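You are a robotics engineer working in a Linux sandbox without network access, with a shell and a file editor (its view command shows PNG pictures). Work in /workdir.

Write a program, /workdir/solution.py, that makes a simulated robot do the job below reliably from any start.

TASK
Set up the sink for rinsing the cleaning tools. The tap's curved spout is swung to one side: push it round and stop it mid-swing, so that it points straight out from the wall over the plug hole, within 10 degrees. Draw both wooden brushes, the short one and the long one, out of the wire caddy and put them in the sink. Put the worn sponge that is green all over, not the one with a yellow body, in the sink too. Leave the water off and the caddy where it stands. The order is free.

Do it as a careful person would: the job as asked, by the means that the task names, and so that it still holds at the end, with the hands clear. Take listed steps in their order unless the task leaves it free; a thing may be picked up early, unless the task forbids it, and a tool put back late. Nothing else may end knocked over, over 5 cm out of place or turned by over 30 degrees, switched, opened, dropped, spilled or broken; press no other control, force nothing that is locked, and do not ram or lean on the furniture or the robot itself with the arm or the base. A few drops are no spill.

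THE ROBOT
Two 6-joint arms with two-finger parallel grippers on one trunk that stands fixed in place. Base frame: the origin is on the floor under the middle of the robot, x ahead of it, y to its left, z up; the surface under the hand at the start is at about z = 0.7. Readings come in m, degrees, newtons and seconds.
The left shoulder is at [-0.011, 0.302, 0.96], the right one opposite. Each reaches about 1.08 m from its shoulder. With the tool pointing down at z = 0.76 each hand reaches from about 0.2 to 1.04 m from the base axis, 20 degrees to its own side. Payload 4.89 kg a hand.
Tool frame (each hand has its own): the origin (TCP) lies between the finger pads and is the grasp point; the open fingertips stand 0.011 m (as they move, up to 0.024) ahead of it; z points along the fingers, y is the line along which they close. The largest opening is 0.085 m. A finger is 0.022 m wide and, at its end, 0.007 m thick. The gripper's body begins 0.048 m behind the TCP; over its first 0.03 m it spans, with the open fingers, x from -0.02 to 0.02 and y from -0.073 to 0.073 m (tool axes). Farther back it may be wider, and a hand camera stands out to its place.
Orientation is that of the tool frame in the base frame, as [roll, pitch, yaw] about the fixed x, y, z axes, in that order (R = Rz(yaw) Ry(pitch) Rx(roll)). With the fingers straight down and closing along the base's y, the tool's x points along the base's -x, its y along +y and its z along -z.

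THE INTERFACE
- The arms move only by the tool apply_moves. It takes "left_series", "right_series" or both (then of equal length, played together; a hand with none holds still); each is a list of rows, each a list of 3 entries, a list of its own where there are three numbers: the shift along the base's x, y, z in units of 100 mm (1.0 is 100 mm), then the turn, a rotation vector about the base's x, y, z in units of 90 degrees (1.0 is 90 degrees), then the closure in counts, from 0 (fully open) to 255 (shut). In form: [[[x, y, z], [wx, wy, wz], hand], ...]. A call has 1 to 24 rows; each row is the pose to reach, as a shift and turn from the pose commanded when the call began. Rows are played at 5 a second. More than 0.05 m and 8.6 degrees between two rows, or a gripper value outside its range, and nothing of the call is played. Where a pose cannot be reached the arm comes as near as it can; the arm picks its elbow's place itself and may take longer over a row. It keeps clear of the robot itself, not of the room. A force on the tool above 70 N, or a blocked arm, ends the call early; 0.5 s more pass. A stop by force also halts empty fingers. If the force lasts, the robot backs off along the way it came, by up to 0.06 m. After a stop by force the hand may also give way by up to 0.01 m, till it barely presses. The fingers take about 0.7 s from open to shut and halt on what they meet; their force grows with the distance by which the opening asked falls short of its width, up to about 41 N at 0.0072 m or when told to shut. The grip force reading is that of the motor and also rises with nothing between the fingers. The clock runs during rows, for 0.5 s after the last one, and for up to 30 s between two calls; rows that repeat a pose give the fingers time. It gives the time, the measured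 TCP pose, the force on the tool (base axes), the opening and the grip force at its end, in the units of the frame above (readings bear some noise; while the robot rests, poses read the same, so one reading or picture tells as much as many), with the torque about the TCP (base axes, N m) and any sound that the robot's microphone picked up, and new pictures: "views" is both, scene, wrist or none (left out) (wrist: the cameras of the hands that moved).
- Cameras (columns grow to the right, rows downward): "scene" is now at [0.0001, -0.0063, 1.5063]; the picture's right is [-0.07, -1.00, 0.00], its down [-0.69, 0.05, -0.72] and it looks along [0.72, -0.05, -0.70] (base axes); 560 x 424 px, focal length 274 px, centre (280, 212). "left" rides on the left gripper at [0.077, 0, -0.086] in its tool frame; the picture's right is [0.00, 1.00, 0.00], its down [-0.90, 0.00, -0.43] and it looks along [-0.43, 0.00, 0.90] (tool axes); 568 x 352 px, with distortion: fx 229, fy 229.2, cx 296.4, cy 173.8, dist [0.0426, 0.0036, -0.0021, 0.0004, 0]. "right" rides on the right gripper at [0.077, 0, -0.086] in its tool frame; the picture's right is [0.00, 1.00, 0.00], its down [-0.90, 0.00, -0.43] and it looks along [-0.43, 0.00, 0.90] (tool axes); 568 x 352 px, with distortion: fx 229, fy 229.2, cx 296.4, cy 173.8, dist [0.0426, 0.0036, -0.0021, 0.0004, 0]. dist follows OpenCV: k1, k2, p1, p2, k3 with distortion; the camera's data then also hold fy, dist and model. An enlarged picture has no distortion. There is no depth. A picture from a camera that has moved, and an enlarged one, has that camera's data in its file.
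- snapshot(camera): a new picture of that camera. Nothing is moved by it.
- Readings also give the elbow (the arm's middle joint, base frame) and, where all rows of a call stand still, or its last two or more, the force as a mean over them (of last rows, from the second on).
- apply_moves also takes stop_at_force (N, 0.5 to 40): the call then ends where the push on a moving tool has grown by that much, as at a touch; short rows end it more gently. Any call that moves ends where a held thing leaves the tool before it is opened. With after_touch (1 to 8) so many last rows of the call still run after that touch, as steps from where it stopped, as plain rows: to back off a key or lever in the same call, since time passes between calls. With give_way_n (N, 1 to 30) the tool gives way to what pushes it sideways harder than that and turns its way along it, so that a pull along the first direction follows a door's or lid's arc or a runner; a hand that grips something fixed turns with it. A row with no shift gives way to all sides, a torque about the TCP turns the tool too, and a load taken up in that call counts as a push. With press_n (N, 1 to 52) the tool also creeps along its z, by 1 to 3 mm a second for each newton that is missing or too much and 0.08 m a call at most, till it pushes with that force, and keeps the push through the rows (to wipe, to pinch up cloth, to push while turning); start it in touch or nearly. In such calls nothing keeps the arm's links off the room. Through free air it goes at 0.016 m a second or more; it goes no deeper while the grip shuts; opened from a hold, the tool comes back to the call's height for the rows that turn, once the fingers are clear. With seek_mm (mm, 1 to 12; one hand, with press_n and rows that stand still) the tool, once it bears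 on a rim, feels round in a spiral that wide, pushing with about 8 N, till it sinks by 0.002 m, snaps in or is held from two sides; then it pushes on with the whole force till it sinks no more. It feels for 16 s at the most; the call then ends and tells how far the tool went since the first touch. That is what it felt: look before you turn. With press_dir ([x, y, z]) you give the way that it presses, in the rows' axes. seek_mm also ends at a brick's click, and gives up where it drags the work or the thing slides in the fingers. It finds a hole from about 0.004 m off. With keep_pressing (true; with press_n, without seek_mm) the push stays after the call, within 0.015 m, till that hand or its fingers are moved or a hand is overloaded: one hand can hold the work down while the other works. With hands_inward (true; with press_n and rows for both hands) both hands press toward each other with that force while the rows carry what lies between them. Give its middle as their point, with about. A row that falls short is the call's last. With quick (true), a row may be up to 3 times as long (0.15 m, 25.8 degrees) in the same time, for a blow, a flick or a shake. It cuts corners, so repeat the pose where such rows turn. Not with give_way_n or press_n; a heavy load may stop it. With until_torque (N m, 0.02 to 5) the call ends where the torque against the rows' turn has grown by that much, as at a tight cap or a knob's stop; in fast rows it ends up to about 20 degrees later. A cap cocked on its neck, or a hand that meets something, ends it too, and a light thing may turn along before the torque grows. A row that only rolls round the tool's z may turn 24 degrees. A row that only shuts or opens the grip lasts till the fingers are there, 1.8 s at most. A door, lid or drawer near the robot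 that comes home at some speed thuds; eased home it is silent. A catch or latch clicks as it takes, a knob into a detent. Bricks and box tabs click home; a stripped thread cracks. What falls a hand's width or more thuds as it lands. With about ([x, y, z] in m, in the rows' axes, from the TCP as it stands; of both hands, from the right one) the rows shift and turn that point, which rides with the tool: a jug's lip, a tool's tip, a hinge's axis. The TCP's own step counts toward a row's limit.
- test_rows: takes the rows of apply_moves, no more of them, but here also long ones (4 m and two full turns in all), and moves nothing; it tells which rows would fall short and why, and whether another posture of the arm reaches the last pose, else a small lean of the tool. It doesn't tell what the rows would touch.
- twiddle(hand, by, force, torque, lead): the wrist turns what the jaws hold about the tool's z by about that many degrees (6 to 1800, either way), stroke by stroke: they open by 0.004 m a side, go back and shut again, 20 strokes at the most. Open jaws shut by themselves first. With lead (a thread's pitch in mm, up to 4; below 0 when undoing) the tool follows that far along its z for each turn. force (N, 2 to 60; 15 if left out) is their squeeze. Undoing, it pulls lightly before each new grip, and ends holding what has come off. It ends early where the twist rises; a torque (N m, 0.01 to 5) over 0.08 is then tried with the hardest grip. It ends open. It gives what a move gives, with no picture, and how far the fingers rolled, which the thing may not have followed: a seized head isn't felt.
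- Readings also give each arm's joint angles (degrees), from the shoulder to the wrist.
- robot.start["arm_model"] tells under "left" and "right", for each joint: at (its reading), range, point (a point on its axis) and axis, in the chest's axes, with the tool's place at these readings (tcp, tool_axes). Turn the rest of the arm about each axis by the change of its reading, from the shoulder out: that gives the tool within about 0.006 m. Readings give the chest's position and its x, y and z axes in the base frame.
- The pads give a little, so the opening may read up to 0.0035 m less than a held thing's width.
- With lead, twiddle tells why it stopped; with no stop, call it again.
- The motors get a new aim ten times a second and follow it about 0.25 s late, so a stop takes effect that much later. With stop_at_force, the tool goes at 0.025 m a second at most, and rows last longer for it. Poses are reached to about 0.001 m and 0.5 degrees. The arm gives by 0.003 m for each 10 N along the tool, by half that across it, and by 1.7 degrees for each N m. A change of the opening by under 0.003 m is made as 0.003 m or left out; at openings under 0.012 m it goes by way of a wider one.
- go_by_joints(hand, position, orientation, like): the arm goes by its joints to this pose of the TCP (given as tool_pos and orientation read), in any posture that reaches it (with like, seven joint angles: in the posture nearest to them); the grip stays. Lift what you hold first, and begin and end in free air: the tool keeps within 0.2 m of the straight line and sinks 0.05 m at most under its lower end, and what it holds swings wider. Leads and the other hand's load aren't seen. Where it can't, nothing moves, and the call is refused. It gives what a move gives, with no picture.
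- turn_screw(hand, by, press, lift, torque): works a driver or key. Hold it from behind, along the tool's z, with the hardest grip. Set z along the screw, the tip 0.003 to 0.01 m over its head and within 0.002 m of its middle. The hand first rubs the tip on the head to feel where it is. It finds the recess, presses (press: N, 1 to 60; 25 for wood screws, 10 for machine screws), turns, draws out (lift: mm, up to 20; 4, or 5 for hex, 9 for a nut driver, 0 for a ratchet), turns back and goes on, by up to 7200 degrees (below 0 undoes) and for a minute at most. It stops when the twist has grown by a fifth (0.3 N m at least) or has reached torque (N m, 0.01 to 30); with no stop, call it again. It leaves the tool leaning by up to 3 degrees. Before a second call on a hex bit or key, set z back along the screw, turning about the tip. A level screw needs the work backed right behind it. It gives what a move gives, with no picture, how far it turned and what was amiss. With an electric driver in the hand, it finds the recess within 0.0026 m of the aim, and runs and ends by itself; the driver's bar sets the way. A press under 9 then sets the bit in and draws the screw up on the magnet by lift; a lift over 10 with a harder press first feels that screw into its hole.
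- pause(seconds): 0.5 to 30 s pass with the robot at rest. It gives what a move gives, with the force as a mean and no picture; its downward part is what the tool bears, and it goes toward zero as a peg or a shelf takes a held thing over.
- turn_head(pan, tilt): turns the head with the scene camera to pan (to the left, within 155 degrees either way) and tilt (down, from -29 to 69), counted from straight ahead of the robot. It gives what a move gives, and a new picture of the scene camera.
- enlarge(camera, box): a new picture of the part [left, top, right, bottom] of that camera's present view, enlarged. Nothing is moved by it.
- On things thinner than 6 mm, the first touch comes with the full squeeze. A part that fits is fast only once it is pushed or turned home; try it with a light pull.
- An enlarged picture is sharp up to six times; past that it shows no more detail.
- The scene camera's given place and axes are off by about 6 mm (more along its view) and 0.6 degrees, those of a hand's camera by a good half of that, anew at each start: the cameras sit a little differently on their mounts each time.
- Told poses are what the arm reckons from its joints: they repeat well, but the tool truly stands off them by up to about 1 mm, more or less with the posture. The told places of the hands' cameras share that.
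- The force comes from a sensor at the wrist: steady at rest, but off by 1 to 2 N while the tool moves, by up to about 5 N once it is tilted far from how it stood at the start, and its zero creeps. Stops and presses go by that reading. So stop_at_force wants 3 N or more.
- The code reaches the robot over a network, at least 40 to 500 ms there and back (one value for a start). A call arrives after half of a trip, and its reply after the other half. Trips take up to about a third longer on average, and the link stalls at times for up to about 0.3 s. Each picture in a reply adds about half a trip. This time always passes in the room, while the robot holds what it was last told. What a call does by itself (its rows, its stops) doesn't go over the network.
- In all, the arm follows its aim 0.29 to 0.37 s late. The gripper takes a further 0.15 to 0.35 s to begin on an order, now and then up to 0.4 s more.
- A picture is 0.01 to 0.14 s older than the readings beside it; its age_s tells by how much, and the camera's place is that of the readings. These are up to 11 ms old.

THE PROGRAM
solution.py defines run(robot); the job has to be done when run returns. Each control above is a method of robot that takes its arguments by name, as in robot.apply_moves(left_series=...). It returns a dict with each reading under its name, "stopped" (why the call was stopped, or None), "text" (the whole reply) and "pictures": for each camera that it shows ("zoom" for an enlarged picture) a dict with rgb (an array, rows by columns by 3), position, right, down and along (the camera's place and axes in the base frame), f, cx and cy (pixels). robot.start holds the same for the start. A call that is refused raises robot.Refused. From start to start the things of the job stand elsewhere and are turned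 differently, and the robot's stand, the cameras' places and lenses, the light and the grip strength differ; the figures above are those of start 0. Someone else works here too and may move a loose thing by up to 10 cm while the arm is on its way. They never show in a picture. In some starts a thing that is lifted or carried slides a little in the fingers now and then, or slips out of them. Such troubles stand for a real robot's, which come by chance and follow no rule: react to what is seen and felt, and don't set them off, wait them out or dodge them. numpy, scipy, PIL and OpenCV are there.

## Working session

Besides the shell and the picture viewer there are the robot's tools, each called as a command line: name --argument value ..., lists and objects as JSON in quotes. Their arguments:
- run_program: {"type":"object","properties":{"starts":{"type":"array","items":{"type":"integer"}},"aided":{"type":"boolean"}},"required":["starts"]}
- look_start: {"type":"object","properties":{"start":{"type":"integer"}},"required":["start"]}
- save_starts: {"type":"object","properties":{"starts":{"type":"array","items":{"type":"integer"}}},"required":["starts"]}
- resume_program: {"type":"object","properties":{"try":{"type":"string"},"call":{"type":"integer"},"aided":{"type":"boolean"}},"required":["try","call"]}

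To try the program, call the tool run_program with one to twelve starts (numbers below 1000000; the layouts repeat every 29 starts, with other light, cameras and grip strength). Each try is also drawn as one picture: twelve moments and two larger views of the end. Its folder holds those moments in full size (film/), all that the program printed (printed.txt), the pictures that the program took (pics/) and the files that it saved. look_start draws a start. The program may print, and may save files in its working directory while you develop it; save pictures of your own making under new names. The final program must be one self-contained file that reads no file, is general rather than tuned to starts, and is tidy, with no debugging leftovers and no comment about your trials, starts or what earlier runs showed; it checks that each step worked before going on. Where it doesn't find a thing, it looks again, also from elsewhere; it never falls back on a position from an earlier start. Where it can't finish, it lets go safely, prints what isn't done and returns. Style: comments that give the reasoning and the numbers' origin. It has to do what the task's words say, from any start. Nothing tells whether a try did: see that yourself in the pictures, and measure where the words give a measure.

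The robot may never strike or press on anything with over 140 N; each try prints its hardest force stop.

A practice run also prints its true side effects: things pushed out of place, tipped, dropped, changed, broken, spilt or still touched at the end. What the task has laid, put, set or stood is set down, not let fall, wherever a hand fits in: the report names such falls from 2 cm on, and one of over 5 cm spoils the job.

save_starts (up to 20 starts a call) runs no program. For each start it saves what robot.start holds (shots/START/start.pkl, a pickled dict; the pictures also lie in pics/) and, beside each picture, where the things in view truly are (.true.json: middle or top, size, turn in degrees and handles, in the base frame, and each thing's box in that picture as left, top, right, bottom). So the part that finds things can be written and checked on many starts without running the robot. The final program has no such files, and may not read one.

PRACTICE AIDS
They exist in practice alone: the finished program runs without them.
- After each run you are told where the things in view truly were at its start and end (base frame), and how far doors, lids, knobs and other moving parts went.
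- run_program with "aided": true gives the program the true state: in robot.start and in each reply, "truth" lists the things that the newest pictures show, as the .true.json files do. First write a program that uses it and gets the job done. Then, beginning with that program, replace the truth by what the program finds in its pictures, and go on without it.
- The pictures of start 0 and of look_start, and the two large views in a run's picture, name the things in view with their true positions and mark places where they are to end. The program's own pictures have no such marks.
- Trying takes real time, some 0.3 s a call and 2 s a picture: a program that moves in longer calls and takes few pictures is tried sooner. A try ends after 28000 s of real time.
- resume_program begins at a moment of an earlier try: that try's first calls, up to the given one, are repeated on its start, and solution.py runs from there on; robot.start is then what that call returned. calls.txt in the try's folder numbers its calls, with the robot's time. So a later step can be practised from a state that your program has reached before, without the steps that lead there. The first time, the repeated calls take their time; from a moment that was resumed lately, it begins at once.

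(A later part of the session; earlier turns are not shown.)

```bash
cd /workdir; cat > lib0.py <<'E'
import numpy as np
from scipy.spatial.transform import Rotation as Rot
DOWN = np.diag([-1.,1.,-1.])
def Rz(a): return Rot.from_euler('z',a,degrees=True).as_matrix()
def Ry(a): return Rot.from_euler('y',a,degrees=True).as_matrix()
def Rx(a): return Rot.from_euler('x',a,degrees=True).as_matrix()
class Arm:
    def __init__(s,robot,side,r=None):
        s.robot=robot; s.side=side; s.grip=0; s.sync(r or robot.start)
    def sync(s,r):
        s.p=np.array(r[s.side+'_tool_pos'],float); s.R=Rot.from_euler('xyz',r[s.side+'_orientation'],degrees=True).as_matrix(); s.last=r
    def go(s,p=None,R=None,grip=None,step=0.04,ang=8,views='none',hold=0,**kw):
        p=s.p if p is None else np.array(p,float); R=s.R if R is None else R
        if grip is not None: s.grip=grip
        while True:
            d=p-s.p; w=Rot.from_matrix(R@s.R.T).as_rotvec(degrees=True)
            n=max(1,int(np.ceil(np.linalg.norm(d)/step)),int(np.ceil(np.linalg.norm(w)/ang)))
            m=min(n,24-hold)
            rows=[[(d*i/n*10).tolist(),(w*i/n/90).tolist(),s.grip] for i in range(1,m+1)]
            rows+=[rows[-1]]*hold
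            r=s.robot.apply_moves(**{s.side+'_series':rows},views=views if m==n else 'none',**kw)
            s.last=r
            if r['stopped']:
                print('STOP',r['stopped']); s.sync(r); return r
            s.p=s.p+d*m/n; s.R=Rot.from_rotvec(w*m/n,degrees=True).as_matrix()@s.R
            if m==n:
                e=np.linalg.norm(s.p-r[s.side+'_tool_pos'])
                if e>0.004: print('SHORT',e,r['text'][:300])
                return r
E
cat lib0.py > solution.py; cat >> solution.py <<'E'
def run(robot):
    r=robot.enlarge(camera='scene',box=[280,70,420,210])
    print(r['text']); print({k:v for k,v in r['pictures']['zoom'].items() if k!='rgb'})
    r=robot.enlarge(camera='scene',box=[325,100,405,200])
    R=Arm(robot,'right')
    # tool pointing forward and down, camera on top
    Rr=Ry(-50)@Rz(180)@DOWN
    print(Rr)
    t=robot.test_rows(right_series=[[[0,0,0],(Rot.from_matrix(Rr@R.R.T).as_rotvec(degrees=True)/90).tolist(),0]])
    print(t['text'] if isinstance(t,dict) else t)
    r=R.go([0.62,-0.40,1.28],Ry(-20)@DOWN,views='both')
    print(r['text'])
    r=R.go([0.64,-0.40,1.12],Ry(-45)@DOWN,views='both')
    print(r['text'])
    robot.enlarge(camera='right',box=[280,60,500,260])
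    r=R.go([0.64,-0.45,1.12],Rz(30)@Ry(-45)@DOWN,views='both')
    print(r['text'])
    robot.enlarge(camera='right',box=[190,60,410,260])
E
```

```text
(no output)
```

run_program --starts '[0]' --aided true

```text
start 0: the program ran to its end; ended at 6 s after 8 calls; force stops 0; side effects: none; picture: runs/004_start0/film.png
truly, at the start (base frame, m): tap spout middle [0.708, -0.207, 1.193], turned to 50.0 degrees (shut 0.0, open 55.0); wooden dish brush middle [0.81, -0.31, 1.03], turned 146.0 degrees; sink bowl top [0.513, -0.135, 0.7], turned -90.0 degrees; coconut fibre pot brush middle [0.762, -0.315, 1.004], turned 130.0 degrees; worn stained sponge middle [0.437, 0.335, 0.916]
truly, at the end (base frame, m): tap spout middle [0.708, -0.207, 1.193], turned to 50.0 degrees (shut 0.0, open 55.0); wooden dish brush middle [0.81, -0.31, 1.03], turned 146.0 degrees; sink bowl top [0.513, -0.135, 0.7], turned -90.0 degrees; coconut fibre pot brush middle [0.762, -0.315, 1.004], turned 130.0 degrees; worn stained sponge middle [0.437, 0.335, 0.916]; soap pump middle [0.791, -0.424, 1.051], slid to -0.0 (shut 0.0, open 0.011); pump collar middle [0.798, -0.424, 0.985], turned -91.0 degrees; soap dispenser middle [0.798, -0.424, 0.98], turned -91.0 degrees; clip jaw middle [0.723, -0.384, 0.924], turned to -0.0 degrees (shut -20.0, open 24.0); wire hanging clip middle [0.747, -0.383, 0.935], turned -90.0 degrees; wire sink caddy middle [0.805, -0.366, 0.958], turned -90.0 degrees; tap lever middle [0.782, -0.22, 1.033], turned to 0.0 degrees (shut 0.0, open 18.0); striped knitted scrubber middle [0.728, -0.38, 0.86], its own corners [[0.726, -0.337, 0.813], [0.727, -0.412, 0.805], [0.735, -0.423, 0.906], [0.728, -0.349, 0.915]], 15% lying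 open; tap heat hub middle [0.77, -0.195, 0.997], turned to -0.0 degrees (shut 0.0, open 70.0); wooden chopping board middle [0.881, -0.24, 1.093], turned -90.0 degrees; used teaspoon middle [0.51, -0.79, 0.907], turned -10.0 degrees
truly, parts that move: tap spout turns from 0 (shut) to 55 (open) degrees: 50 at the start, 50 to 50 on the way, 50 at the end; soap pump slides from 0 (shut) to 11 (open) mm: -0 at the start, -0 to -0 on the way, -0 at the end; tap lever turns from 0 (shut) to 18 (open) degrees: 0 at the start, 0 to 0 on the way, 0 at the end; clip jaw turns from -20 (shut) to 24 (open) degrees: -0 at the start, -0 to -0 on the way, -0 at the end; tap heat hub turns from 0 (shut) to 70 (open) degrees: -0 at the start, -0 to -0 on the way, -0 at the end
tation: [-179.8, 19.5, -179.7]
right_ft_force: [0.2, 0.2, 1.1]
right_wrist_torque: [-0.01, 0.07, -0.04]
right_grip_width: 0.0851
right_gripper_force: 0.0
right_joint angles: [-13.9, -2.1, 0.0, 78.7, 95.6, 85.5, -13.4]
right_elbow: [0.0471, -0.4091, 1.3852]
right joints allow a turn about the tool's z of: [180.0, -160.0]
chest position: [-0.0001, 0.0001, 0.9599]
chest axes: [[1.0, 0.0, 0.0001], [0.0, 1.0, 0.0], [-0.0001, 0.0, 1.0]]
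head pan, tilt: [-4.2, 44.0]
clock: 4.1
left_tool_pos: [0.3807, 0.0716, 1.2917]
left_orientation: [-180.0, 0.1, -180.0]
left_ft_force: [0.0, -0.2, 0.2]
left_wrist_torque: [0.05, 0.01, -0.01]
left_grip_width: 0.0851
left_gripper_force: 0.0
left_joint angles: [30.9, -1.2, 0.0, 68.9, 67.8, 90.0, 30.9]
left_elbow: [0.0491, 0.4191, 1.3852]
right_tool_pos: [0.6396, -0.4001, 1.1204]
right_orientation: [-180.0, 44.9, -179.7]
right_ft_force: [1.1, 0.8, 2.2]
right_wrist_torque: [-0.06, 0.3, -0.09]
right_grip_width: 0.0851
right_gripper_force: 0.1
right_joint angles: [-16.4, -5.9, 0.0, 120.0, 157.8, 78.3, -12.0]
right_elbow: [0.0198, -0.4011, 1.383]
right joints allow a turn about the tool's z of: [180.0, -160.0]
chest position: [-0.0001, 0.0002, 0.9599]
chest axes: [[1.0, 0.0, -0.0001], [0.0, 1.0, -0.0001], [0.0001, 0.0001, 1.0]]
head pan, tilt: [-4.2, 44.0]
STOP stopped in row 4 (right hand): the arm was blocked (upper arm on something outside); the commanded pose is now the measured one
clock: 5.4
left_tool_pos: [0.38, 0.0719, 1.2919]
left_orientation: [-179.9, 0.1, -180.0]
left_ft_force: [0.3, 0.4, -0.5]
left_wrist_torque: [-0.07, 0.04, 0.0]
left_grip_width: 0.0851
left_gripper_force: 0.1
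left_joint angles: [31.0, -1.1, 0.0, 68.8, 67.8, 90.0, 30.9]
left_elbow: [0.049, 0.4178, 1.385]
right_tool_pos: [0.6393, -0.4179, 1.1196]
right_orientation: [-179.6, 45.0, -168.0]
right_ft_force: [1.5, 0.3, 2.3]
right_wrist_torque: [-0.05, 0.37, -0.02]
right_grip_width: 0.0851
right_gripper_force: 0.1
right_joint angles: [-23.4, -6.2, 0.0, 119.6, 152.7, 66.2, -26.6]
right_elbow: [0.0208, -0.3949, 1.3831]
right joints allow a turn about the tool's z of: [200.0, -140.0]
the right upper arm leant on something, up to 43 N
chest position: [-0.0004, 0.0004, 0.96]
chest axes: [[1.0, 0.0, 0.0007], [0.0, 1.0, -0.0005], [-0.0007, 0.0005, 1.0]]
head pan, tilt: [-4.2, 44.0]
hardest press of base, trunk or arm so far: 42 N
stops so far: 1
stopped in row 4 (right hand): the arm was blocked (upper arm on something outside); the commanded pose is now the measured one
```

View /workdir/runs/004_start0/film.png

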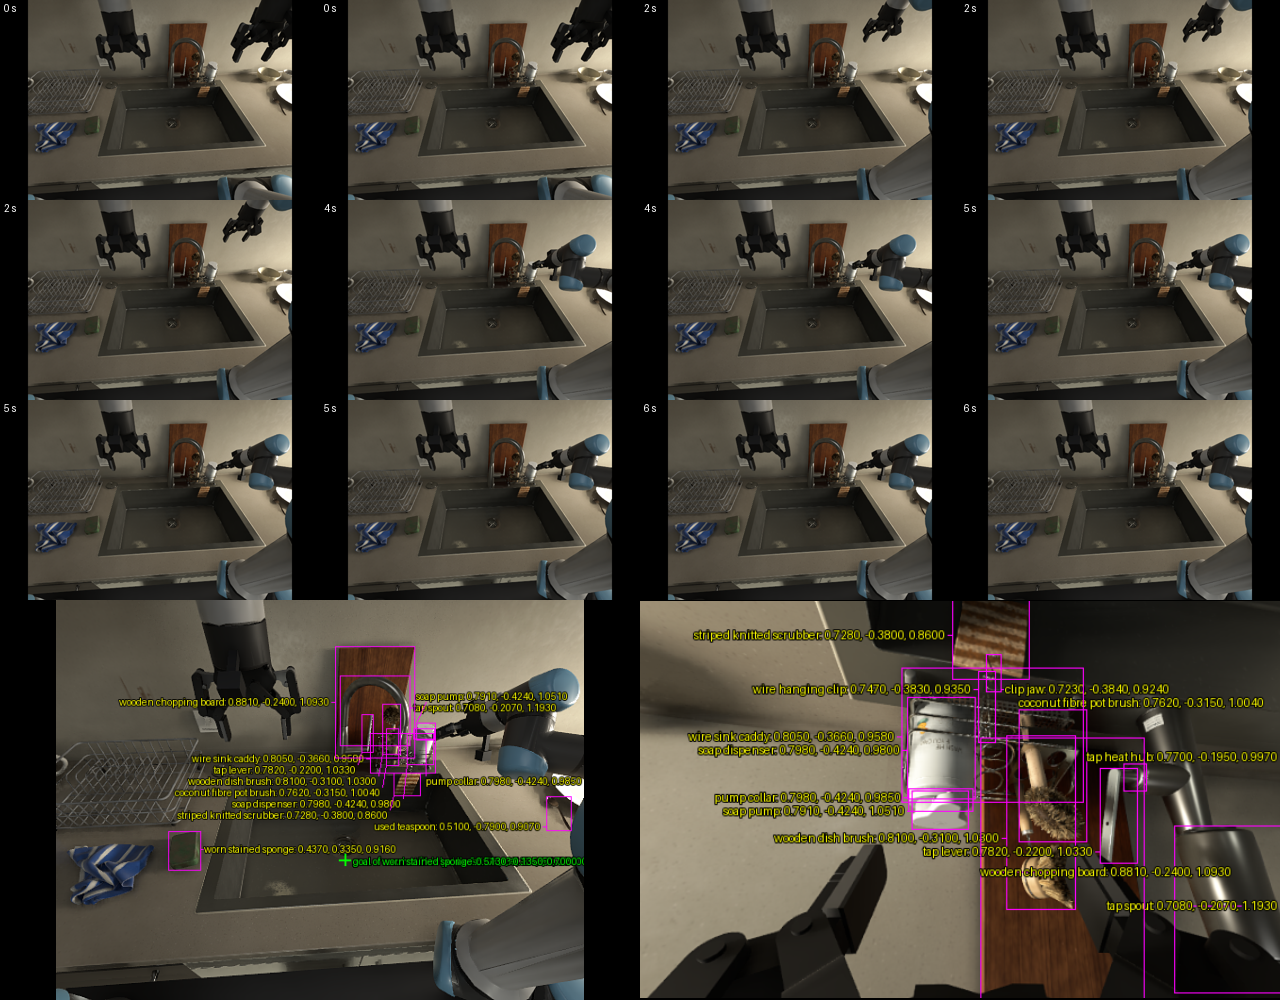

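```bash
cd /workdir/runs/004_start0; ls . pics film; cat calls.txt; head -c 2500 printed.txt
```

```text
.:
calls.txt
film
film.png
pics
printed.txt
solution.py

film:
00_0s.png
01_0s.png
02_2s.png
03_2s.png
04_2s.png
05_4s.png
06_4s.png
07_5s.png
08_5s.png
09_5s.png
10_6s.png
11_6s.png

pics:
000_left.json
000_left.png
000_right.json
000_right.png
000_scene.json
000_scene.png
001_zoom.json
001_zoom.png
002_zoom.json
002_zoom.png
004_right.json
004_right.png
004_scene.json
004_scene.png
005_right.json
005_right.png
005_scene.json
005_scene.png
006_zoom.json
006_zoom.png
007_right.json
007_right.png
007_scene.json
007_scene.png
008_zoom.json
008_zoom.png
1 0.1 s enlarge
2 0.1 s enlarge
3 0.2 s test_rows
4 2.3 s apply_moves
5 4.1 s apply_moves
6 4.2 s enlarge
7 5.4 s apply_moves
8 5.6 s enlarge
3.03 times; it has an f, cx and cy of its own
{'position': array([ 1.0000e-04, -6.3000e-03,  1.5063e+00]), 'right': array([-0.0731, -0.9973,  0.    ]), 'down': array([-0.6933,  0.0508, -0.7189]), 'along': array([ 0.717 , -0.0525, -0.6951]), 'f': 829.6, 'cx': 68.0, 'cy': 430.1, 'age_s': 0.04}
[[ 6.42787610e-01 -7.87187789e-17  7.66044443e-01]
 [-1.22464680e-16 -1.00000000e+00  0.00000000e+00]
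 [ 7.66044443e-01 -9.38133875e-17 -6.42787610e-01]]
right hand would fall short: row 1 (row 1: joint 6 at its end (1 is at the shoulder); short by 0.001 m and 8.0 degrees; another posture of the arm reaches the last pose)
clock: 2.3
left_tool_pos: [0.3806, 0.0716, 1.2917]
left_orientation: [-180.0, 0.1, -180.0]
left_ft_force: [-0.3, -0.4, 0.2]
left_wrist_torque: [0.08, -0.03, 0.0]
left_grip_width: 0.0851
left_gripper_force: 0.0
left_joint angles: [30.9, -1.2, 0.0, 68.9, 67.8, 90.0, 30.9]
left_elbow: [0.0491, 0.4191, 1.3852]
right_tool_pos: [0.62, -0.4006, 1.2803]
right_orientation: [-179.8, 19.5, -179.7]
right_ft_force: [0.2, 0.2, 1.1]
right_wrist_torque: [-0.01, 0.07, -0.04]
right_grip_width: 0.0851
right_gripper_force: 0.0
right_joint angles: [-13.9, -2.1, 0.0, 78.7, 95.6, 85.5, -13.4]
right_elbow: [0.0471, -0.4091, 1.3852]
right joints allow a turn about the tool's z of: [180.0, -160.0]
chest position: [-0.0001, 0.0001, 0.9599]
chest axes: [[1.0, 0.0, 0.0001], [0.0, 1.0, 0.0], [-0.0001, 0.0, 1.0]]
head pan, tilt: [-4.2, 44.0]
clock: 4.1
left_tool_pos: [0.3807, 0.0716, 1.2917]
left_orientation: [-180.0, 0.1, -180.0]
left_ft_force: [0.0, -0.2, 0.2]
left_wrist_torque: [0.05, 0.01, -0.01]
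left_grip_width: 0.0851
left_gripper_force: 0.0
left_joint angles: [30.9, -1.2, 0.0, 68.9, 67.8, 90.0, 30.9]
left_elbow: [0.0491, 0.4191, 1.3852]
right_tool_pos: [0.6396, -0.4001, 1.1204]
right_orientation: [-180.0, 44.9, -179.7]
right_ft_force: [1.1, 0.8, 2.2]
right_wrist_torque: [-0.06, 0.3, -0.09]
right_grip_width: 0.0851
right_gripper_force: 0.1
right_joint angles: [-16.4, -5.9, 0.0, 120.0, 157.8, 78.3, -12.0]
right_elbow: [0.0198, -0.4011, 1.383]
right joints allow a turn about the tool's z of: [180.0, -160.0]
chest position: [-0.0001, 0.0002, 0.9599]
chest axes: [[1.0, 0.0, -0.0001], [0.0, 1.0, -0.0001], [0.0001, 0.0001, 1.0]]
head pan, tilt: [-4.2, 44.0]
STOP stopped in row 4 (right hand): the arm was blocked (upper arm on something outside); the commanded pose is now the measured one
clock: 5.4
left_tool_pos: [0.38, 0.0719, 1.2919]
left_orientation: [-179.9, 0.1, -180.0]
left_f
```

```bash
cd /workdir; cat > mont.py <<'E'
import sys
from PIL import Image,ImageDraw
# usage: mont.py out cols scale files... (suffix :r rotates by 180)
out,cols,sc=sys.argv[1],int(sys.argv[2]),float(sys.argv[3]); ims=[]
for f in sys.argv[4:]:
    r=f.endswith(':r'); f=f[:-2] if r else f
    im=Image.open(f).convert('RGB')
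    if r: im=im.rotate(180)
    im=im.resize((int(im.width*sc),int(im.height*sc)),Image.LANCZOS); ImageDraw.Draw(im).text((3,3),'/'.join(f.split('/')[-3::2]),fill='red'); ims.append(im)
w=max(i.width for i in ims);h=max(i.height for i in ims)
M=Image.new('RGB',(w*cols,h*((len(ims)+cols-1)//cols)))
for k,i in enumerate(ims): M.paste(i,(w*(k%cols),h*(k//cols)))
M.save(out)
E
P=runs/004_start0/pics; python3 mont.py v/a.png 3 1.1 $P/001_zoom.png $P/002_zoom.png $P/006_zoom.png:r $P/004_right.png:r $P/005_right.png:r $P/007_right.png:r
```

```text
(no output)
```

View /workdir/v/a.png

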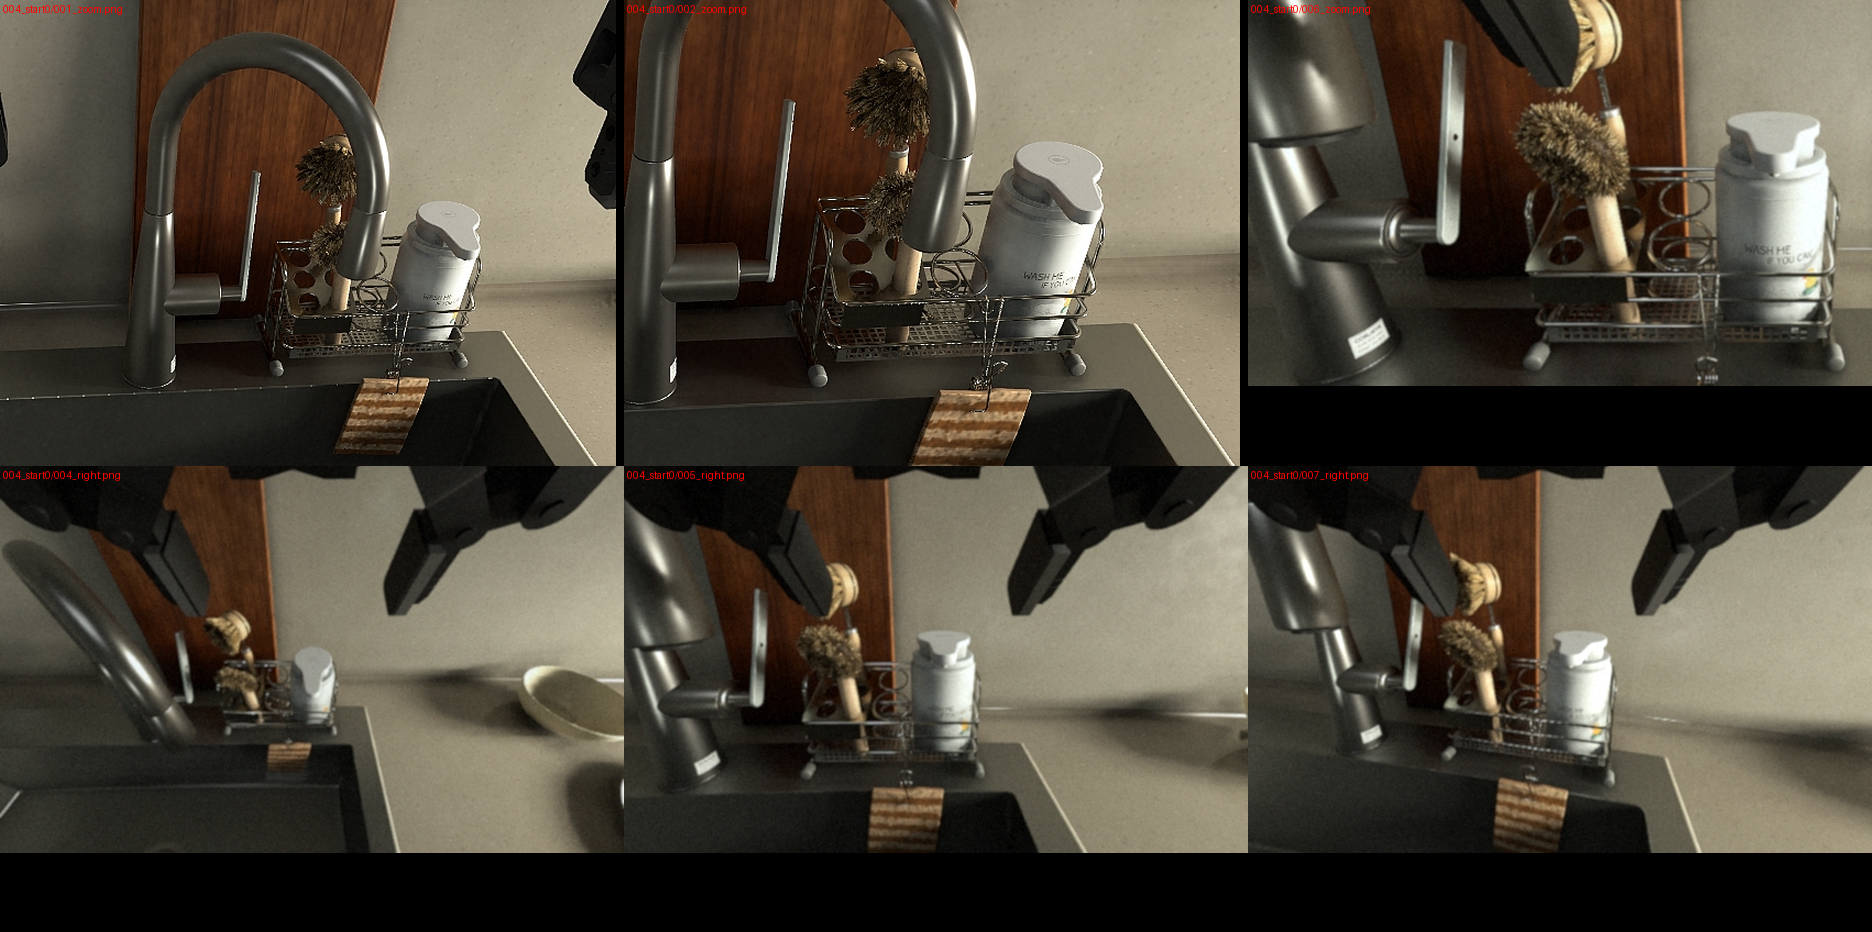

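```bash
cd /workdir; cat > kin.py <<'E'
import pickle,numpy as np
from scipy.spatial.transform import Rotation as Rot
from lib0 import DOWN,Rx,Ry,Rz
S=pickle.load(open('/workdir/shots/0/start.pkl','rb'))
IDX=[0,1,3,4,5,6]
def fk(side,q):
    m=S['arm_model'][side]; R=np.eye(3); t=np.array([0,0,0.96]); pts=[];axs=[]
    for k,i in enumerate(IDX):
        a=np.array(m['axis'][i]); a/=np.linalg.norm(a); p=np.array(m['point'][i])
        pts.append(R@p+t); axs.append(R@a)
        Q=Rot.from_rotvec(a*(q[k]-m['at'][i]),degrees=True).as_matrix()
        t=t+R@(p-Q@p); R=R@Q
    return R@np.array(m['tcp'])+t, R@np.array(m['tool_axes']).T, np.array(pts),np.array(axs)
def q0(side): return np.array(S['arm_model'][side]['at'])[IDX]
def ik(side,p,Rt,q=None):
    q=q0(side) if q is None else q.copy()
    for _ in range(200):
        P,R,pts,axs=fk(side,q)
        e=np.r_[p-P,Rot.from_matrix(Rt@R.T).as_rotvec()*0.3]
        if np.linalg.norm(e)<1e-4: return q,True
        J=np.r_[np.cross(axs,P-pts).T,axs.T*0.3]
        d=np.linalg.solve(J.T@J+1e-4*np.eye(6),J.T@e); d*=min(1,0.2/np.abs(d).max())
        q=q+np.degrees(d)
    return q,False
if __name__=='__main__':
    np.set_printoptions(precision=3,suppress=True,linewidth=200)
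    for p,R in [([0.6396,-0.4,1.12],Ry(-45)@DOWN),([0.762,-0.365,1.005],Ry(-65)@DOWN),([0.762,-0.365,1.005],Ry(-75)@DOWN),([0.647,-0.33,1.11],Rz(15)@Ry(-70)@DOWN),([0.578,-0.082,1.11],Ry(-70)@DOWN),([0.47,-0.28,0.72],Ry(15)@DOWN),([0.47,-0.28,0.72],Rz(90)@Ry(15)@DOWN),([0.47,-0.28,0.72],Rz(-90)@Ry(15)@DOWN)]:
        q,ok=ik('right',np.array(p),R); print(p,q.round(1),ok,fk('right',q)[2][[3,4,5]].tolist().__repr__()[:0],fk('right',q)[2][3],fk('right',q)[2][4],fk('right',q)[2][5])
E
python3 kin.py
cat > camu.py <<'E'
import numpy as np,json,cv2
def load(f):
    c=json.load(open(f.replace('.png','.json'))); c={k:(np.array(v) if isinstance(v,list) else v) for k,v in c.items()}
    c['rgb']=cv2.imread(f)[:,:,::-1].copy(); return c
def K(c): return np.array([[c['f'],0,c['cx']],[0,c.get('fy',c['f']),c['cy']],[0,0,1.]])
def ray(c,u,v):
    n=cv2.undistortPoints(np.array([[[u,v]]],float),K(c),np.array(c.get('dist',np.zeros(5)),float))[0,0]
    d=c['along']+n[0]*c['right']+n[1]*c['down']; return d/np.linalg.norm(d)
def onz(c,u,v,z):
    d=ray(c,u,v); return c['position']+d*(z-c['position'][2])/d[2]
def onx(c,u,v,x):
    d=ray(c,u,v); return c['position']+d*(x-c['position'][0])/d[0]
def proj(c,P):
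    P=np.asarray(P,float); Q=(P.reshape(-1,3)-c['position'])@np.array([c['right'],c['down'],c['along']]).T
    x,y=Q[:,0]/Q[:,2],Q[:,1]/Q[:,2]
    k1,k2,p1,p2,k3=c.get('dist',np.zeros(5)); r=x*x+y*y; g=1+r*(k1+r*(k2+r*k3))
    x,y=x*g+2*p1*x*y+p2*(r+2*x*x),y*g+p1*(r+2*y*y)+2*p2*x*y
    return np.stack([c['cx']+c['f']*x,c['cy']+c.get('fy',c['f'])*y],-1).reshape(P.shape[:-1]+(2,))
def tri(obs):
    A=np.zeros((3,3));b=np.zeros(3)
    for c,u,v in obs:
        d=ray(c,u,v);M=np.eye(3)-np.outer(d,d);A+=M;b+=M@c['position']
    return np.linalg.solve(A,b)
def rect(c,x0,x1,y0,y1,z,res):
    X,Y=np.meshgrid(np.arange(x1,x0,-res),np.arange(y1,y0,-res),indexing='ij')
    uv=proj(c,np.stack([X,Y,np.full_like(X,z)],-1)).astype(np.float32)
    return cv2.remap(c['rgb'],uv[...,0],uv[...,1],cv2.INTER_LINEAR)
E
python3 -c "
from camu import *
ims=[]
for s in (0,4,6,7):
    c=load(f'shots/{s}/pics/000_scene.png'); im=rect(c,0.1,1.0,-0.9,0.9,0.9,0.002)
    for x in np.arange(0.1,1.0,0.1): 
        r=int((1.0-x)/0.002); cv2.line(im,(0,r),(12,r),(255,0,0)); cv2.putText(im,'%.1f'%x,(14,r+4),0,0.4,(255,0,0))
    for y in np.arange(-0.8,0.9,0.1): 
        r=int((0.9-y)/0.002); cv2.line(im,(r,0),(r,12),(255,0,0)); cv2.putText(im,'%.1f'%y,(r-12,24),0,0.4,(255,0,0))
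    ims.append(im)
cv2.imwrite('v/a.png',np.vstack([np.hstack(ims[:2]),np.hstack(ims[2:])])[:,:,::-1])
"
```

```text
[0.6396, -0.4, 1.12] [-16.3  -5.8 120.1 158.1  78.5 -11.7] True  [ 0.364 -0.502  1.222] [ 0.399 -0.38   1.222] [ 0.539 -0.4    1.22 ]
[0.762, -0.365, 1.005] [ -9.5  27.7 117.  209.3  81.4  -4. ] True  [ 0.48  -0.483  1.017] [ 0.501 -0.358  1.017] [ 0.633 -0.365  1.065]
[0.762, -0.365, 1.005] [ -9.8  33.7 117.3 225.8  80.5  -2.6] True  [ 0.481 -0.486  0.971] [ 0.502 -0.36   0.971] [ 0.625 -0.365  1.042]
[0.647, -0.33, 1.11] [-16.5   4.5 131.8 203.1  60.6 -11.8] True  [ 0.354 -0.499  1.101] [ 0.39  -0.378  1.101] [ 0.518 -0.364  1.159]
[0.578, -0.082, 1.11] [ 31.8  14.  119.8 200.7 119.7  12. ] True  [ 0.384 -0.211  1.101] [ 0.317 -0.103  1.101] [ 0.445 -0.082  1.159]
[0.47, -0.28, 0.72] [  0.7  29.  125.  139.   89.8   0.7] True  [ 0.438 -0.408  0.98 ] [ 0.436 -0.281  0.98 ] [ 0.507 -0.28   0.857]
[0.47, -0.28, 0.72] [  9.3  29.7 131.4 158.7 104.8 -80.4] True  [ 0.392 -0.359  0.958] [ 0.371 -0.233  0.958] [ 0.47  -0.243  0.857]
[0.47, -0.28, 0.72] [ -8.   27.6 137.9 163.3  75.2  81.7] True  [ 0.353 -0.454  0.957] [ 0.371 -0.329  0.957] [ 0.47  -0.317  0.857]
```

View /workdir/v/a.png

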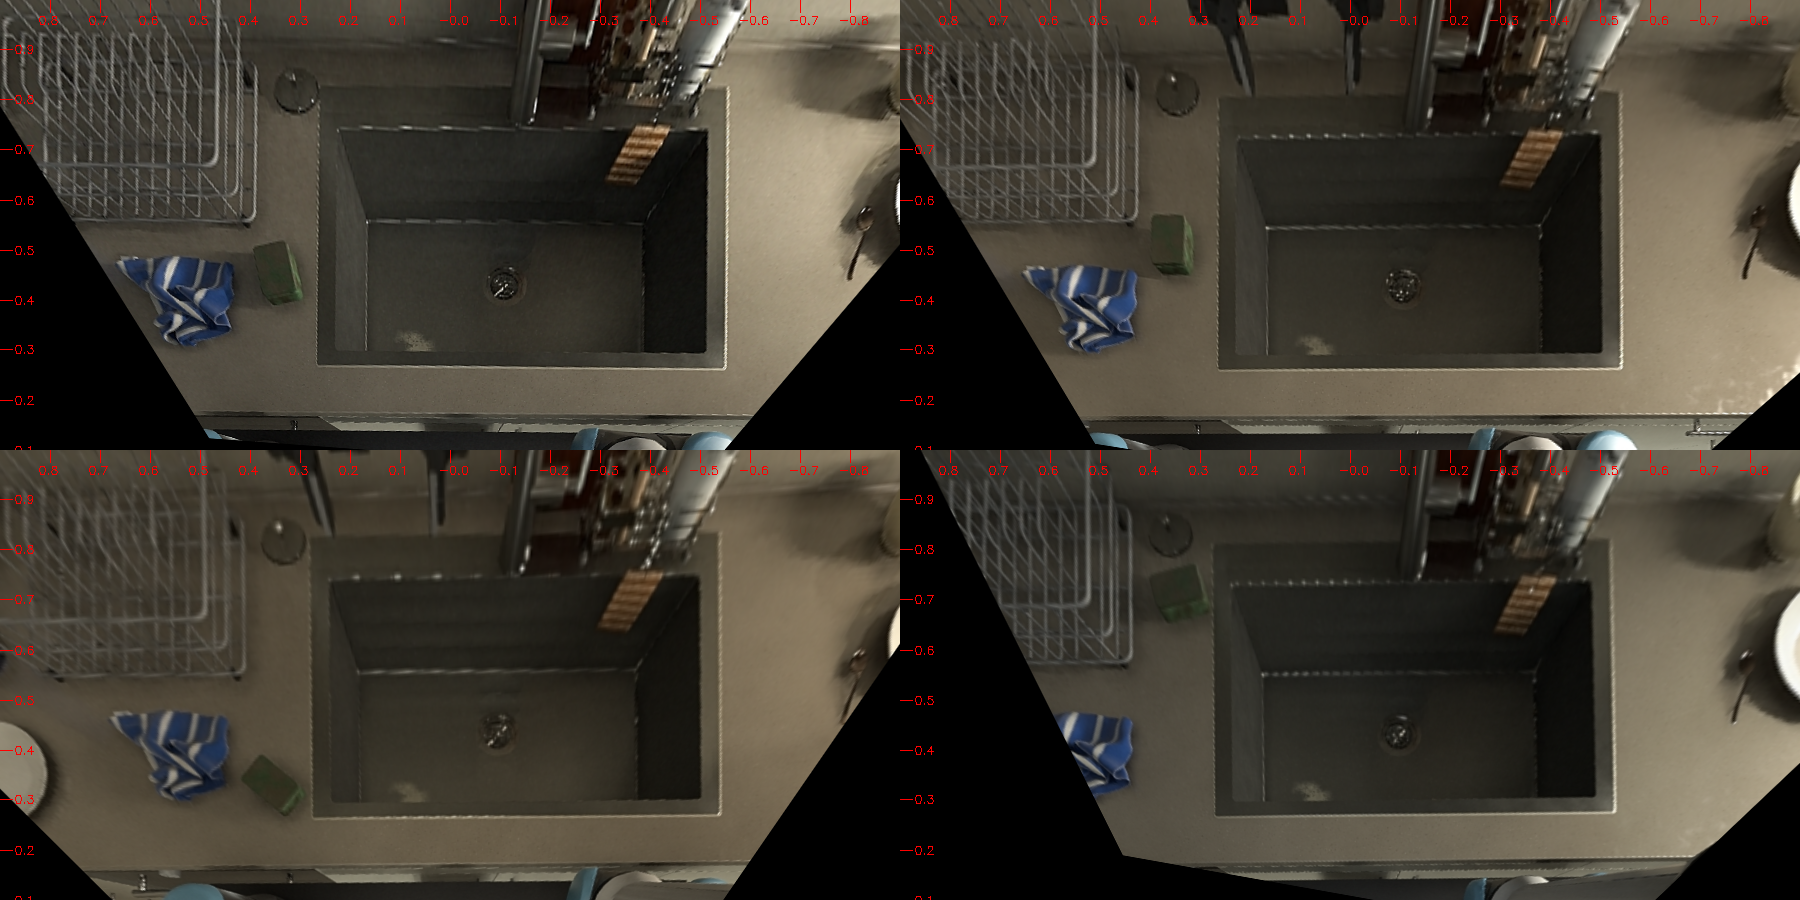

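```bash
cd /workdir; cat lib0.py > solution.py; cat >> solution.py <<'E'
def T(r,n): return [t for t in r['truth'] if t['name']==n][0]
def run(robot):
    tr=robot.start['truth']
    if isinstance(tr,dict): print(tr.keys())
    sp=T(robot.start,'tap spout'); pv=np.array(sp['pivot'])
    R=Arm(robot,'right')
    def pose(th,back=0,side=0):
        tip=pv+[-0.192*np.cos(np.radians(th)),-0.192*np.sin(np.radians(th)),0]; tip[2]=1.11
        M=Rz(min(th,15))@Ry(-70)@DOWN
        return tip-back*M[:,2]+side*M[:,1],M
    p,M=pose(50,0.15)
    R.go([p[0],p[1],1.25],M)
    r=R.go(p,M,views='both')
    r=R.go(*pose(50,0.0),views='both',step=0.02)
    for th in range(45,-1,-5):
        r=R.go(*pose(th,0,0.0245),step=0.01,views='wrist' if th in (25,0) else 'none')
        print(th,r['right_ft_force'],[t['now'] for t in r['truth'] if t['name']=='tap spout'])
    R.go(*pose(0,0,0))
    r=R.go(*pose(0,0.12,0),views='both')
    print([t['now'] for t in r['truth'] if t['name']=='tap spout'])
    M=Ry(-65)@DOWN
    R.go([0.48,-0.315,1.1],M)
    for p,yaw in (([0.66,-0.315,1.06],0),([0.66,-0.37,1.06],15),([0.68,-0.28,1.06],-15)):
        r=R.go(p,Rz(yaw)@M,views='wrist')
        robot.enlarge(camera='right',box=[190,100,400,270])
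    R.go([0.66,-0.315,1.06],M)
    robot.enlarge(camera='scene',box=[280,70,420,210])
E
```

```text
(no output)
```

run_program --starts '[0]' --aided true

```text
start 0: the program ran to its end; ended at 28 s after 24 calls; force stops 0; side effects: none; picture: runs/005_start0/film.png
truly, at the start (base frame, m): tap spout middle [0.708, -0.207, 1.193], turned to 50.0 degrees (shut 0.0, open 55.0); wooden dish brush middle [0.81, -0.31, 1.03], turned 146.0 degrees; sink bowl top [0.513, -0.135, 0.7], turned -90.0 degrees; coconut fibre pot brush middle [0.762, -0.315, 1.004], turned 130.0 degrees; worn stained sponge middle [0.437, 0.335, 0.916]
truly, at the end (base frame, m): tap spout middle [0.673, -0.134, 1.193], turned to 0.7 degrees (shut 0.0, open 55.0); wooden dish brush middle [0.81, -0.31, 1.03], turned 146.0 degrees; sink bowl top [0.513, -0.135, 0.7], turned -90.0 degrees; coconut fibre pot brush middle [0.762, -0.315, 1.004], turned 130.0 degrees; worn stained sponge middle [0.437, 0.335, 0.916]; tap lever middle [0.782, -0.22, 1.033], turned to 0.0 degrees (shut 0.0, open 18.0); clip jaw middle [0.723, -0.384, 0.924], turned to -0.0 degrees (shut -20.0, open 24.0); soap pump middle [0.791, -0.424, 1.051], slid to -0.0 (shut 0.0, open 0.011); wire hanging clip middle [0.747, -0.383, 0.935], turned -90.0 degrees; tap heat hub middle [0.77, -0.195, 0.997], turned to -0.0 degrees (shut 0.0, open 70.0); pump collar middle [0.798, -0.424, 0.985], turned -91.0 degrees; wire sink caddy middle [0.805, -0.366, 0.958], turned -90.0 degrees; soap dispenser middle [0.798, -0.424, 0.98], turned -91.0 degrees; striped knitted scrubber middle [0.728, -0.38, 0.86], its own corners [[0.726, -0.337, 0.813], [0.727, -0.412, 0.805], [0.735, -0.423, 0.906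], [0.728, -0.349, 0.915]], 15% lying open; wooden chopping board middle [0.881, -0.24, 1.093], turned -90.0 degrees
truly, parts that move: tap spout turns from 0 (shut) to 55 (open) degrees: 50 at the start, 0.7 to 50 on the way, 0.7 at the end; soap pump slides from 0 (shut) to 11 (open) mm: -0 at the start, -0 to -0 on the way, -0 at the end; tap lever turns from 0 (shut) to 18 (open) degrees: 0 at the start, 0 to 0 on the way, 0 at the end; tap heat hub turns from 0 (shut) to 70 (open) degrees: -0 at the start, -0 to -0 on the way, -0 at the end; clip jaw turns from -20 (shut) to 24 (open) degrees: -0 at the start, -0 to -0 on the way, -0 at the end
STOP stopped in row 9 (right hand): the arm was blocked; the commanded pose is now the measured one
STOP stopped in row 3 (right hand): the arm was blocked (upper arm on something outside); the commanded pose is now the measured one
45 [1.1, -1.1, 3.0] [46.1]
40 [1.8, 0.4, 2.7] [41.0]
35 [1.5, -0.7, 3.1] [36.1]
30 [2.2, 0.1, 2.4] [31.0]
25 [1.6, -0.3, 2.4] [26.1]
20 [1.8, -0.7, 2.2] [21.0]
15 [1.2, -0.3, 3.4] [16.0]
10 [1.6, -0.3, 3.2] [10.9]
5 [1.8, -0.2, 2.5] [5.7]
0 [1.3, -0.4, 3.1] [0.8]
[0.7]
```

```bash
cd /workdir; P=runs/005_start0/pics; ls $P | grep png | tr '\n' ' '; python3 mont.py v/a.png 3 1.1 $P/018_right.png:r $P/020_right.png:r $P/022_right.png:r $P/019_zoom.png:r $P/021_zoom.png:r $P/023_zoom.png:r  2>&1 | tail -1
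```

```text
000_left.png 000_right.png 000_scene.png 002_right.png 002_scene.png 003_right.png 003_scene.png 008_right.png 014_right.png 017_right.png 017_scene.png 019_right.png 020_zoom.png 021_right.png 022_zoom.png 023_right.png 025_zoom.png 027_zoom.png FileNotFoundError: [Errno 2] No such file or directory: 'runs/005_start0/pics/018_right.png'
```

```bash
cd /workdir; P=runs/005_start0/pics; python3 mont.py v/a.png 3 1.1 $P/019_right.png:r $P/021_right.png:r $P/023_right.png:r $P/020_zoom.png:r $P/022_zoom.png:r $P/025_zoom.png:r $P/003_right.png:r $P/017_right.png:r $P/027_zoom.png 2>&1 | tail -1; cat runs/005_start0/calls.txt | tr '\n' ';'
```

```text
1 2.6 s apply_moves;2 3.6 s apply_moves;3 6.4 s apply_moves;4 8.1 s apply_moves;5 9.2 s apply_moves;6 10.3 s apply_moves;7 11.4 s apply_moves;8 12.5 s apply_moves;9 13.6 s apply_moves;10 14.7 s apply_moves;11 15.8 s apply_moves;12 16.9 s apply_moves;13 18.0 s apply_moves;14 19.0 s apply_moves;15 20.3 s apply_moves;16 22.1 s apply_moves;17 23.8 s apply_moves;18 23.9 s enlarge;19 25.0 s apply_moves;20 25.1 s enlarge;21 26.6 s apply_moves;22 26.7 s enlarge;23 27.8 s apply_moves;24 27.9 s enlarge;
```

View /workdir/v/a.png

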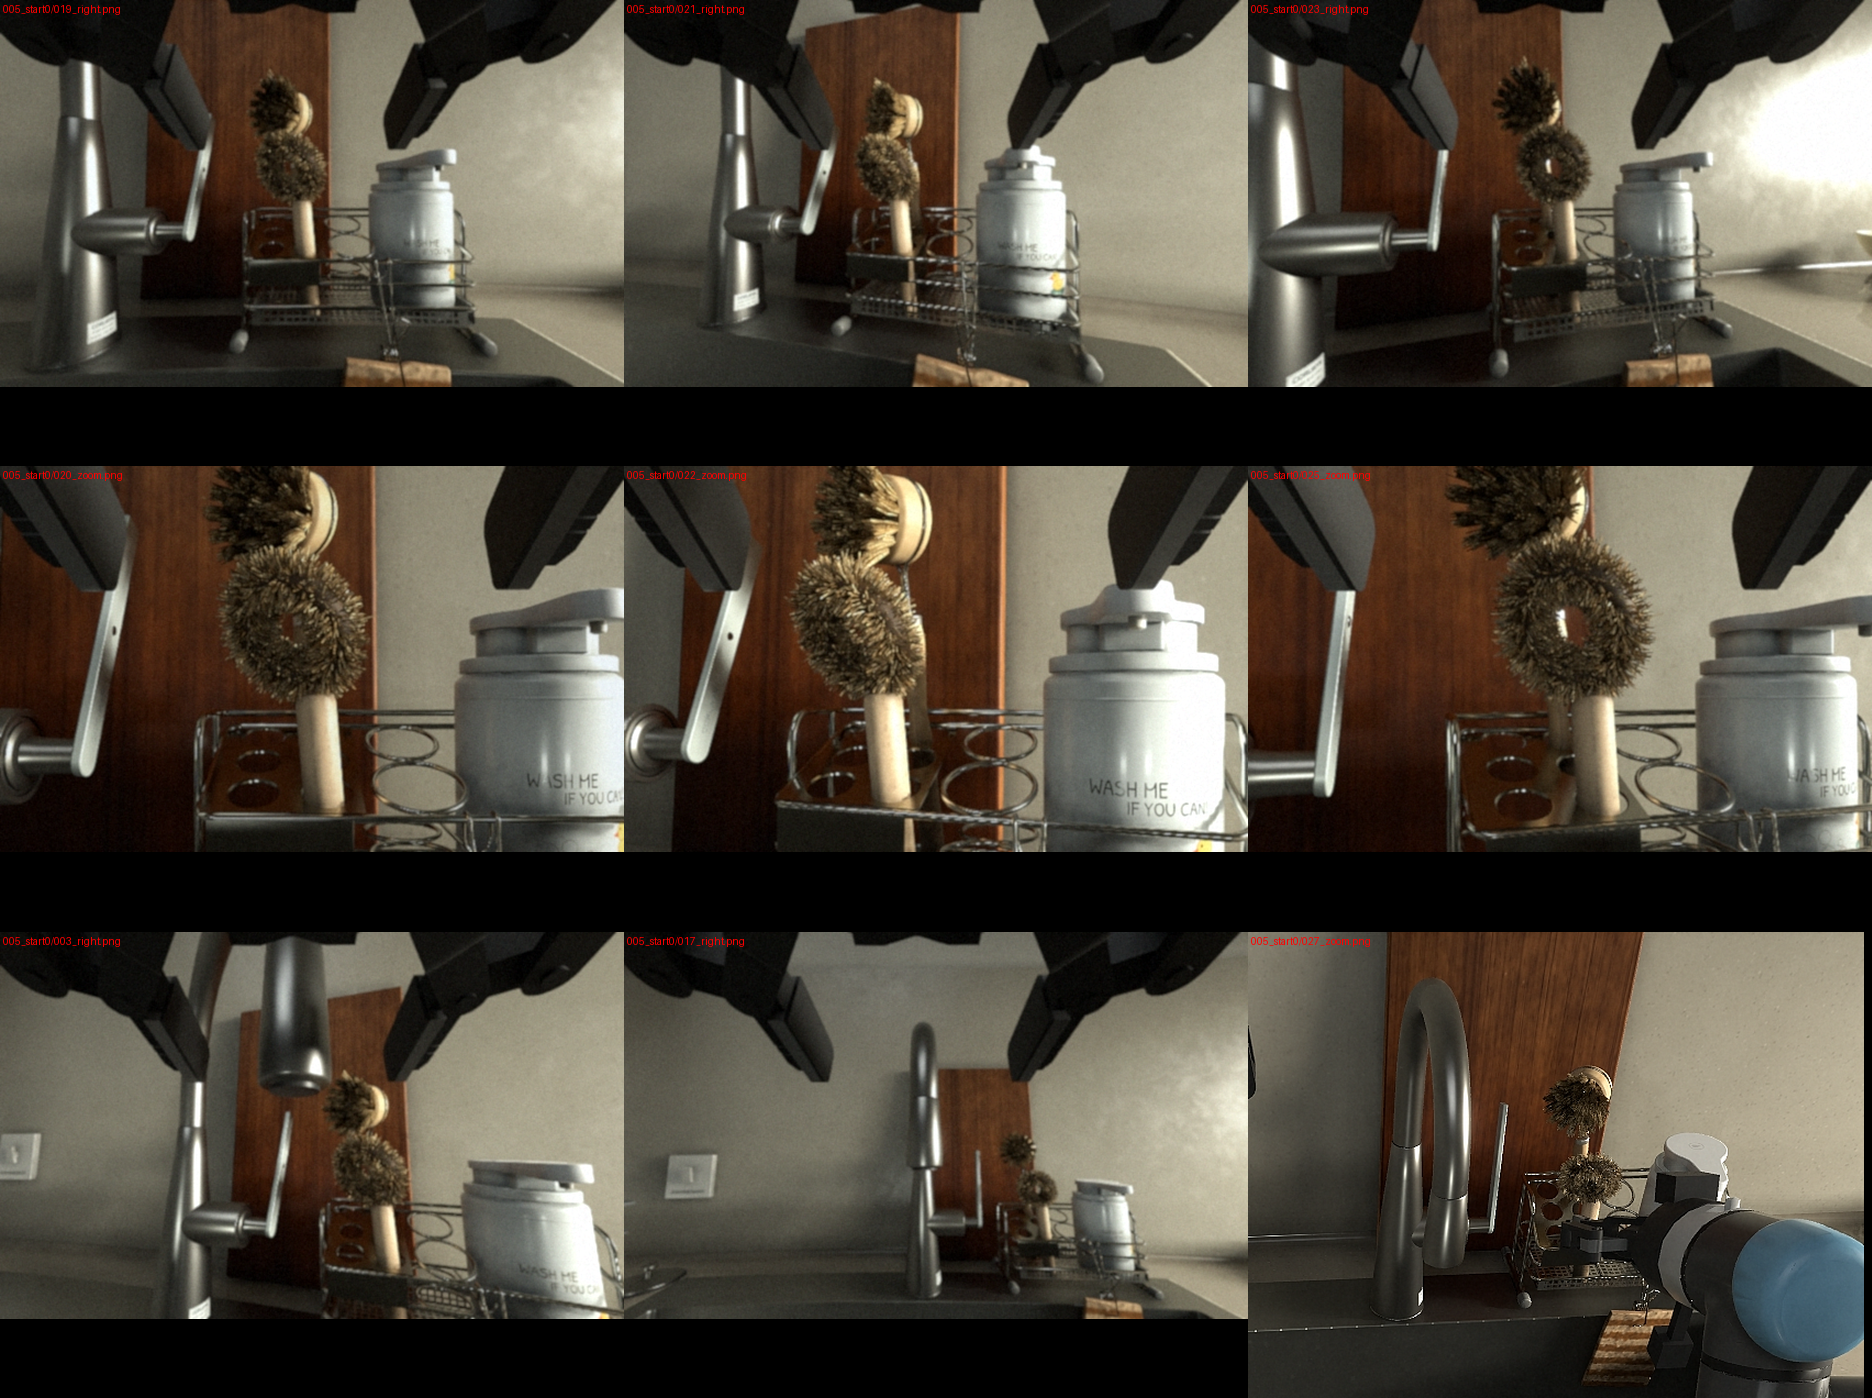

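```bash
cd /workdir; python3 -c "
from camu import *
np.set_printoptions(precision=4,suppress=True)
P='runs/005_start0/pics/'
names=['019_right','021_right','023_right','020_zoom','022_zoom','025_zoom','003_right','017_right','027_zoom']
C=[load(P+n+'.png') for n in names]
def o(x,y):
    k=int(x//624)+3*int(y//466); c=C[k]; H,W=c['rgb'].shape[:2]
    u=(x%624)/1.1; v=(y%466)/1.1
    if k!=8: u,v=W-1-u,H-1-v
    return c,u,v
for n,pts in {'short handle top':[(316,697),(884,695),(1595,697)],'short handle plate':[(323,808),(891,802),(1599,814)],'short foot':[(313,310),(910,304),(1573,308)],'short head':[(293,620),(856,622),(1574,617)],'long disc':[(322,510),(912,522),(1578,512)],'long bristle':[(250,508),(850,515),(1510,500)],'ferrule':[(296,615),(912,617),(1562,612)],'long at plate':[(922,755),(1563,752)],'leverbot':[(84,770),(690,756),(1322,792)],'pump nozzle':[(455,155),(1029,150),(1712,157)],'spout tip':[(295,1085),(926,1167),(1447,1262)],'tapbase':[(70,355),(728,320),(1397,1312),(924,1293)],'caddy FL top':[(200,815),(781,800),(1460,827)],'caddy BL top':[(215,712),(810,712),(1460,718)]}.items():
    obs=[o(*p) for p in pts]; X=tri(obs); print(n,X,[np.round(proj(c,X)-[u,v],1) for c,u,v in obs])
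print(C[3]['f'],C[3]['rgb'].shape,C[3]['position'])
"
```

```text
short handle top [ 0.766  -0.3183  1.0226] [array([-1.2,  0.3]), array([ 0.6, -0.4]), array([0.7, 0. ])]
short handle plate [ 0.7685 -0.3211  0.9759] [array([-0.5,  0.4]), array([0.2, 0. ]), array([ 0.3, -0.5])]
short foot [ 0.7709 -0.3283  0.9305] [array([-0.1,  2.9]), array([-0.1,  0.9]), array([-0.3, -4.1])]
short head [ 0.7596 -0.3081  1.0535] [array([ 0.3, -0.4]), array([-0.2, -1.2]), array([-0.2,  1.8])]
long disc [ 0.7968 -0.3212  1.1078] [array([-0.6, -5.7]), array([0.3, 0.9]), array([-0. ,  5.1])]
long bristle [ 0.7943 -0.2888  1.1101] [array([-3.8, -1.4]), array([ 1.1, -4.5]), array([1.9, 6.9])]
ferrule [ 0.8097 -0.3142  1.0622] [array([-10.8,  -0.5]), array([ 5.5, -0.4]), array([5.8, 1. ])]
long at plate [ 0.819  -0.3206  0.9923] [array([-0.1,  3.9]), array([-0.2, -4.2])]
leverbot [ 0.7643 -0.2208  0.9919] [array([ 2.7, -0.7]), array([-0.8, -1.4]), array([-2. ,  2.8])]
pump nozzle [ 0.725  -0.422   1.0564] [array([1.9, 0.5]), array([-0.8, -0.4]), array([-1.1, -0.1])]
spout tip [ 0.6607 -0.189   1.0799] [array([129., -39.]), array([-39.9,  -7.3]), array([ 29.3, -40.9])]
tapbase [ 0.7569 -0.1381  0.902 ] [array([-2.4, -0.7]), array([1. , 1.3]), array([-2.6,  1.7]), array([-1.6,  1. ])]
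caddy FL top [ 0.769  -0.2676  0.9735] [array([3. , 1.9]), array([-1.5,  0.2]), array([-2. , -2.6])]
caddy BL top [ 0.7928 -0.2695  1.0138] [array([ 2.9, -1.8]), array([-1.3,  1.1]), array([-1.9,  0.7])]
475.8 (351, 568, 3) [ 0.5481 -0.3143  1.0272]
```

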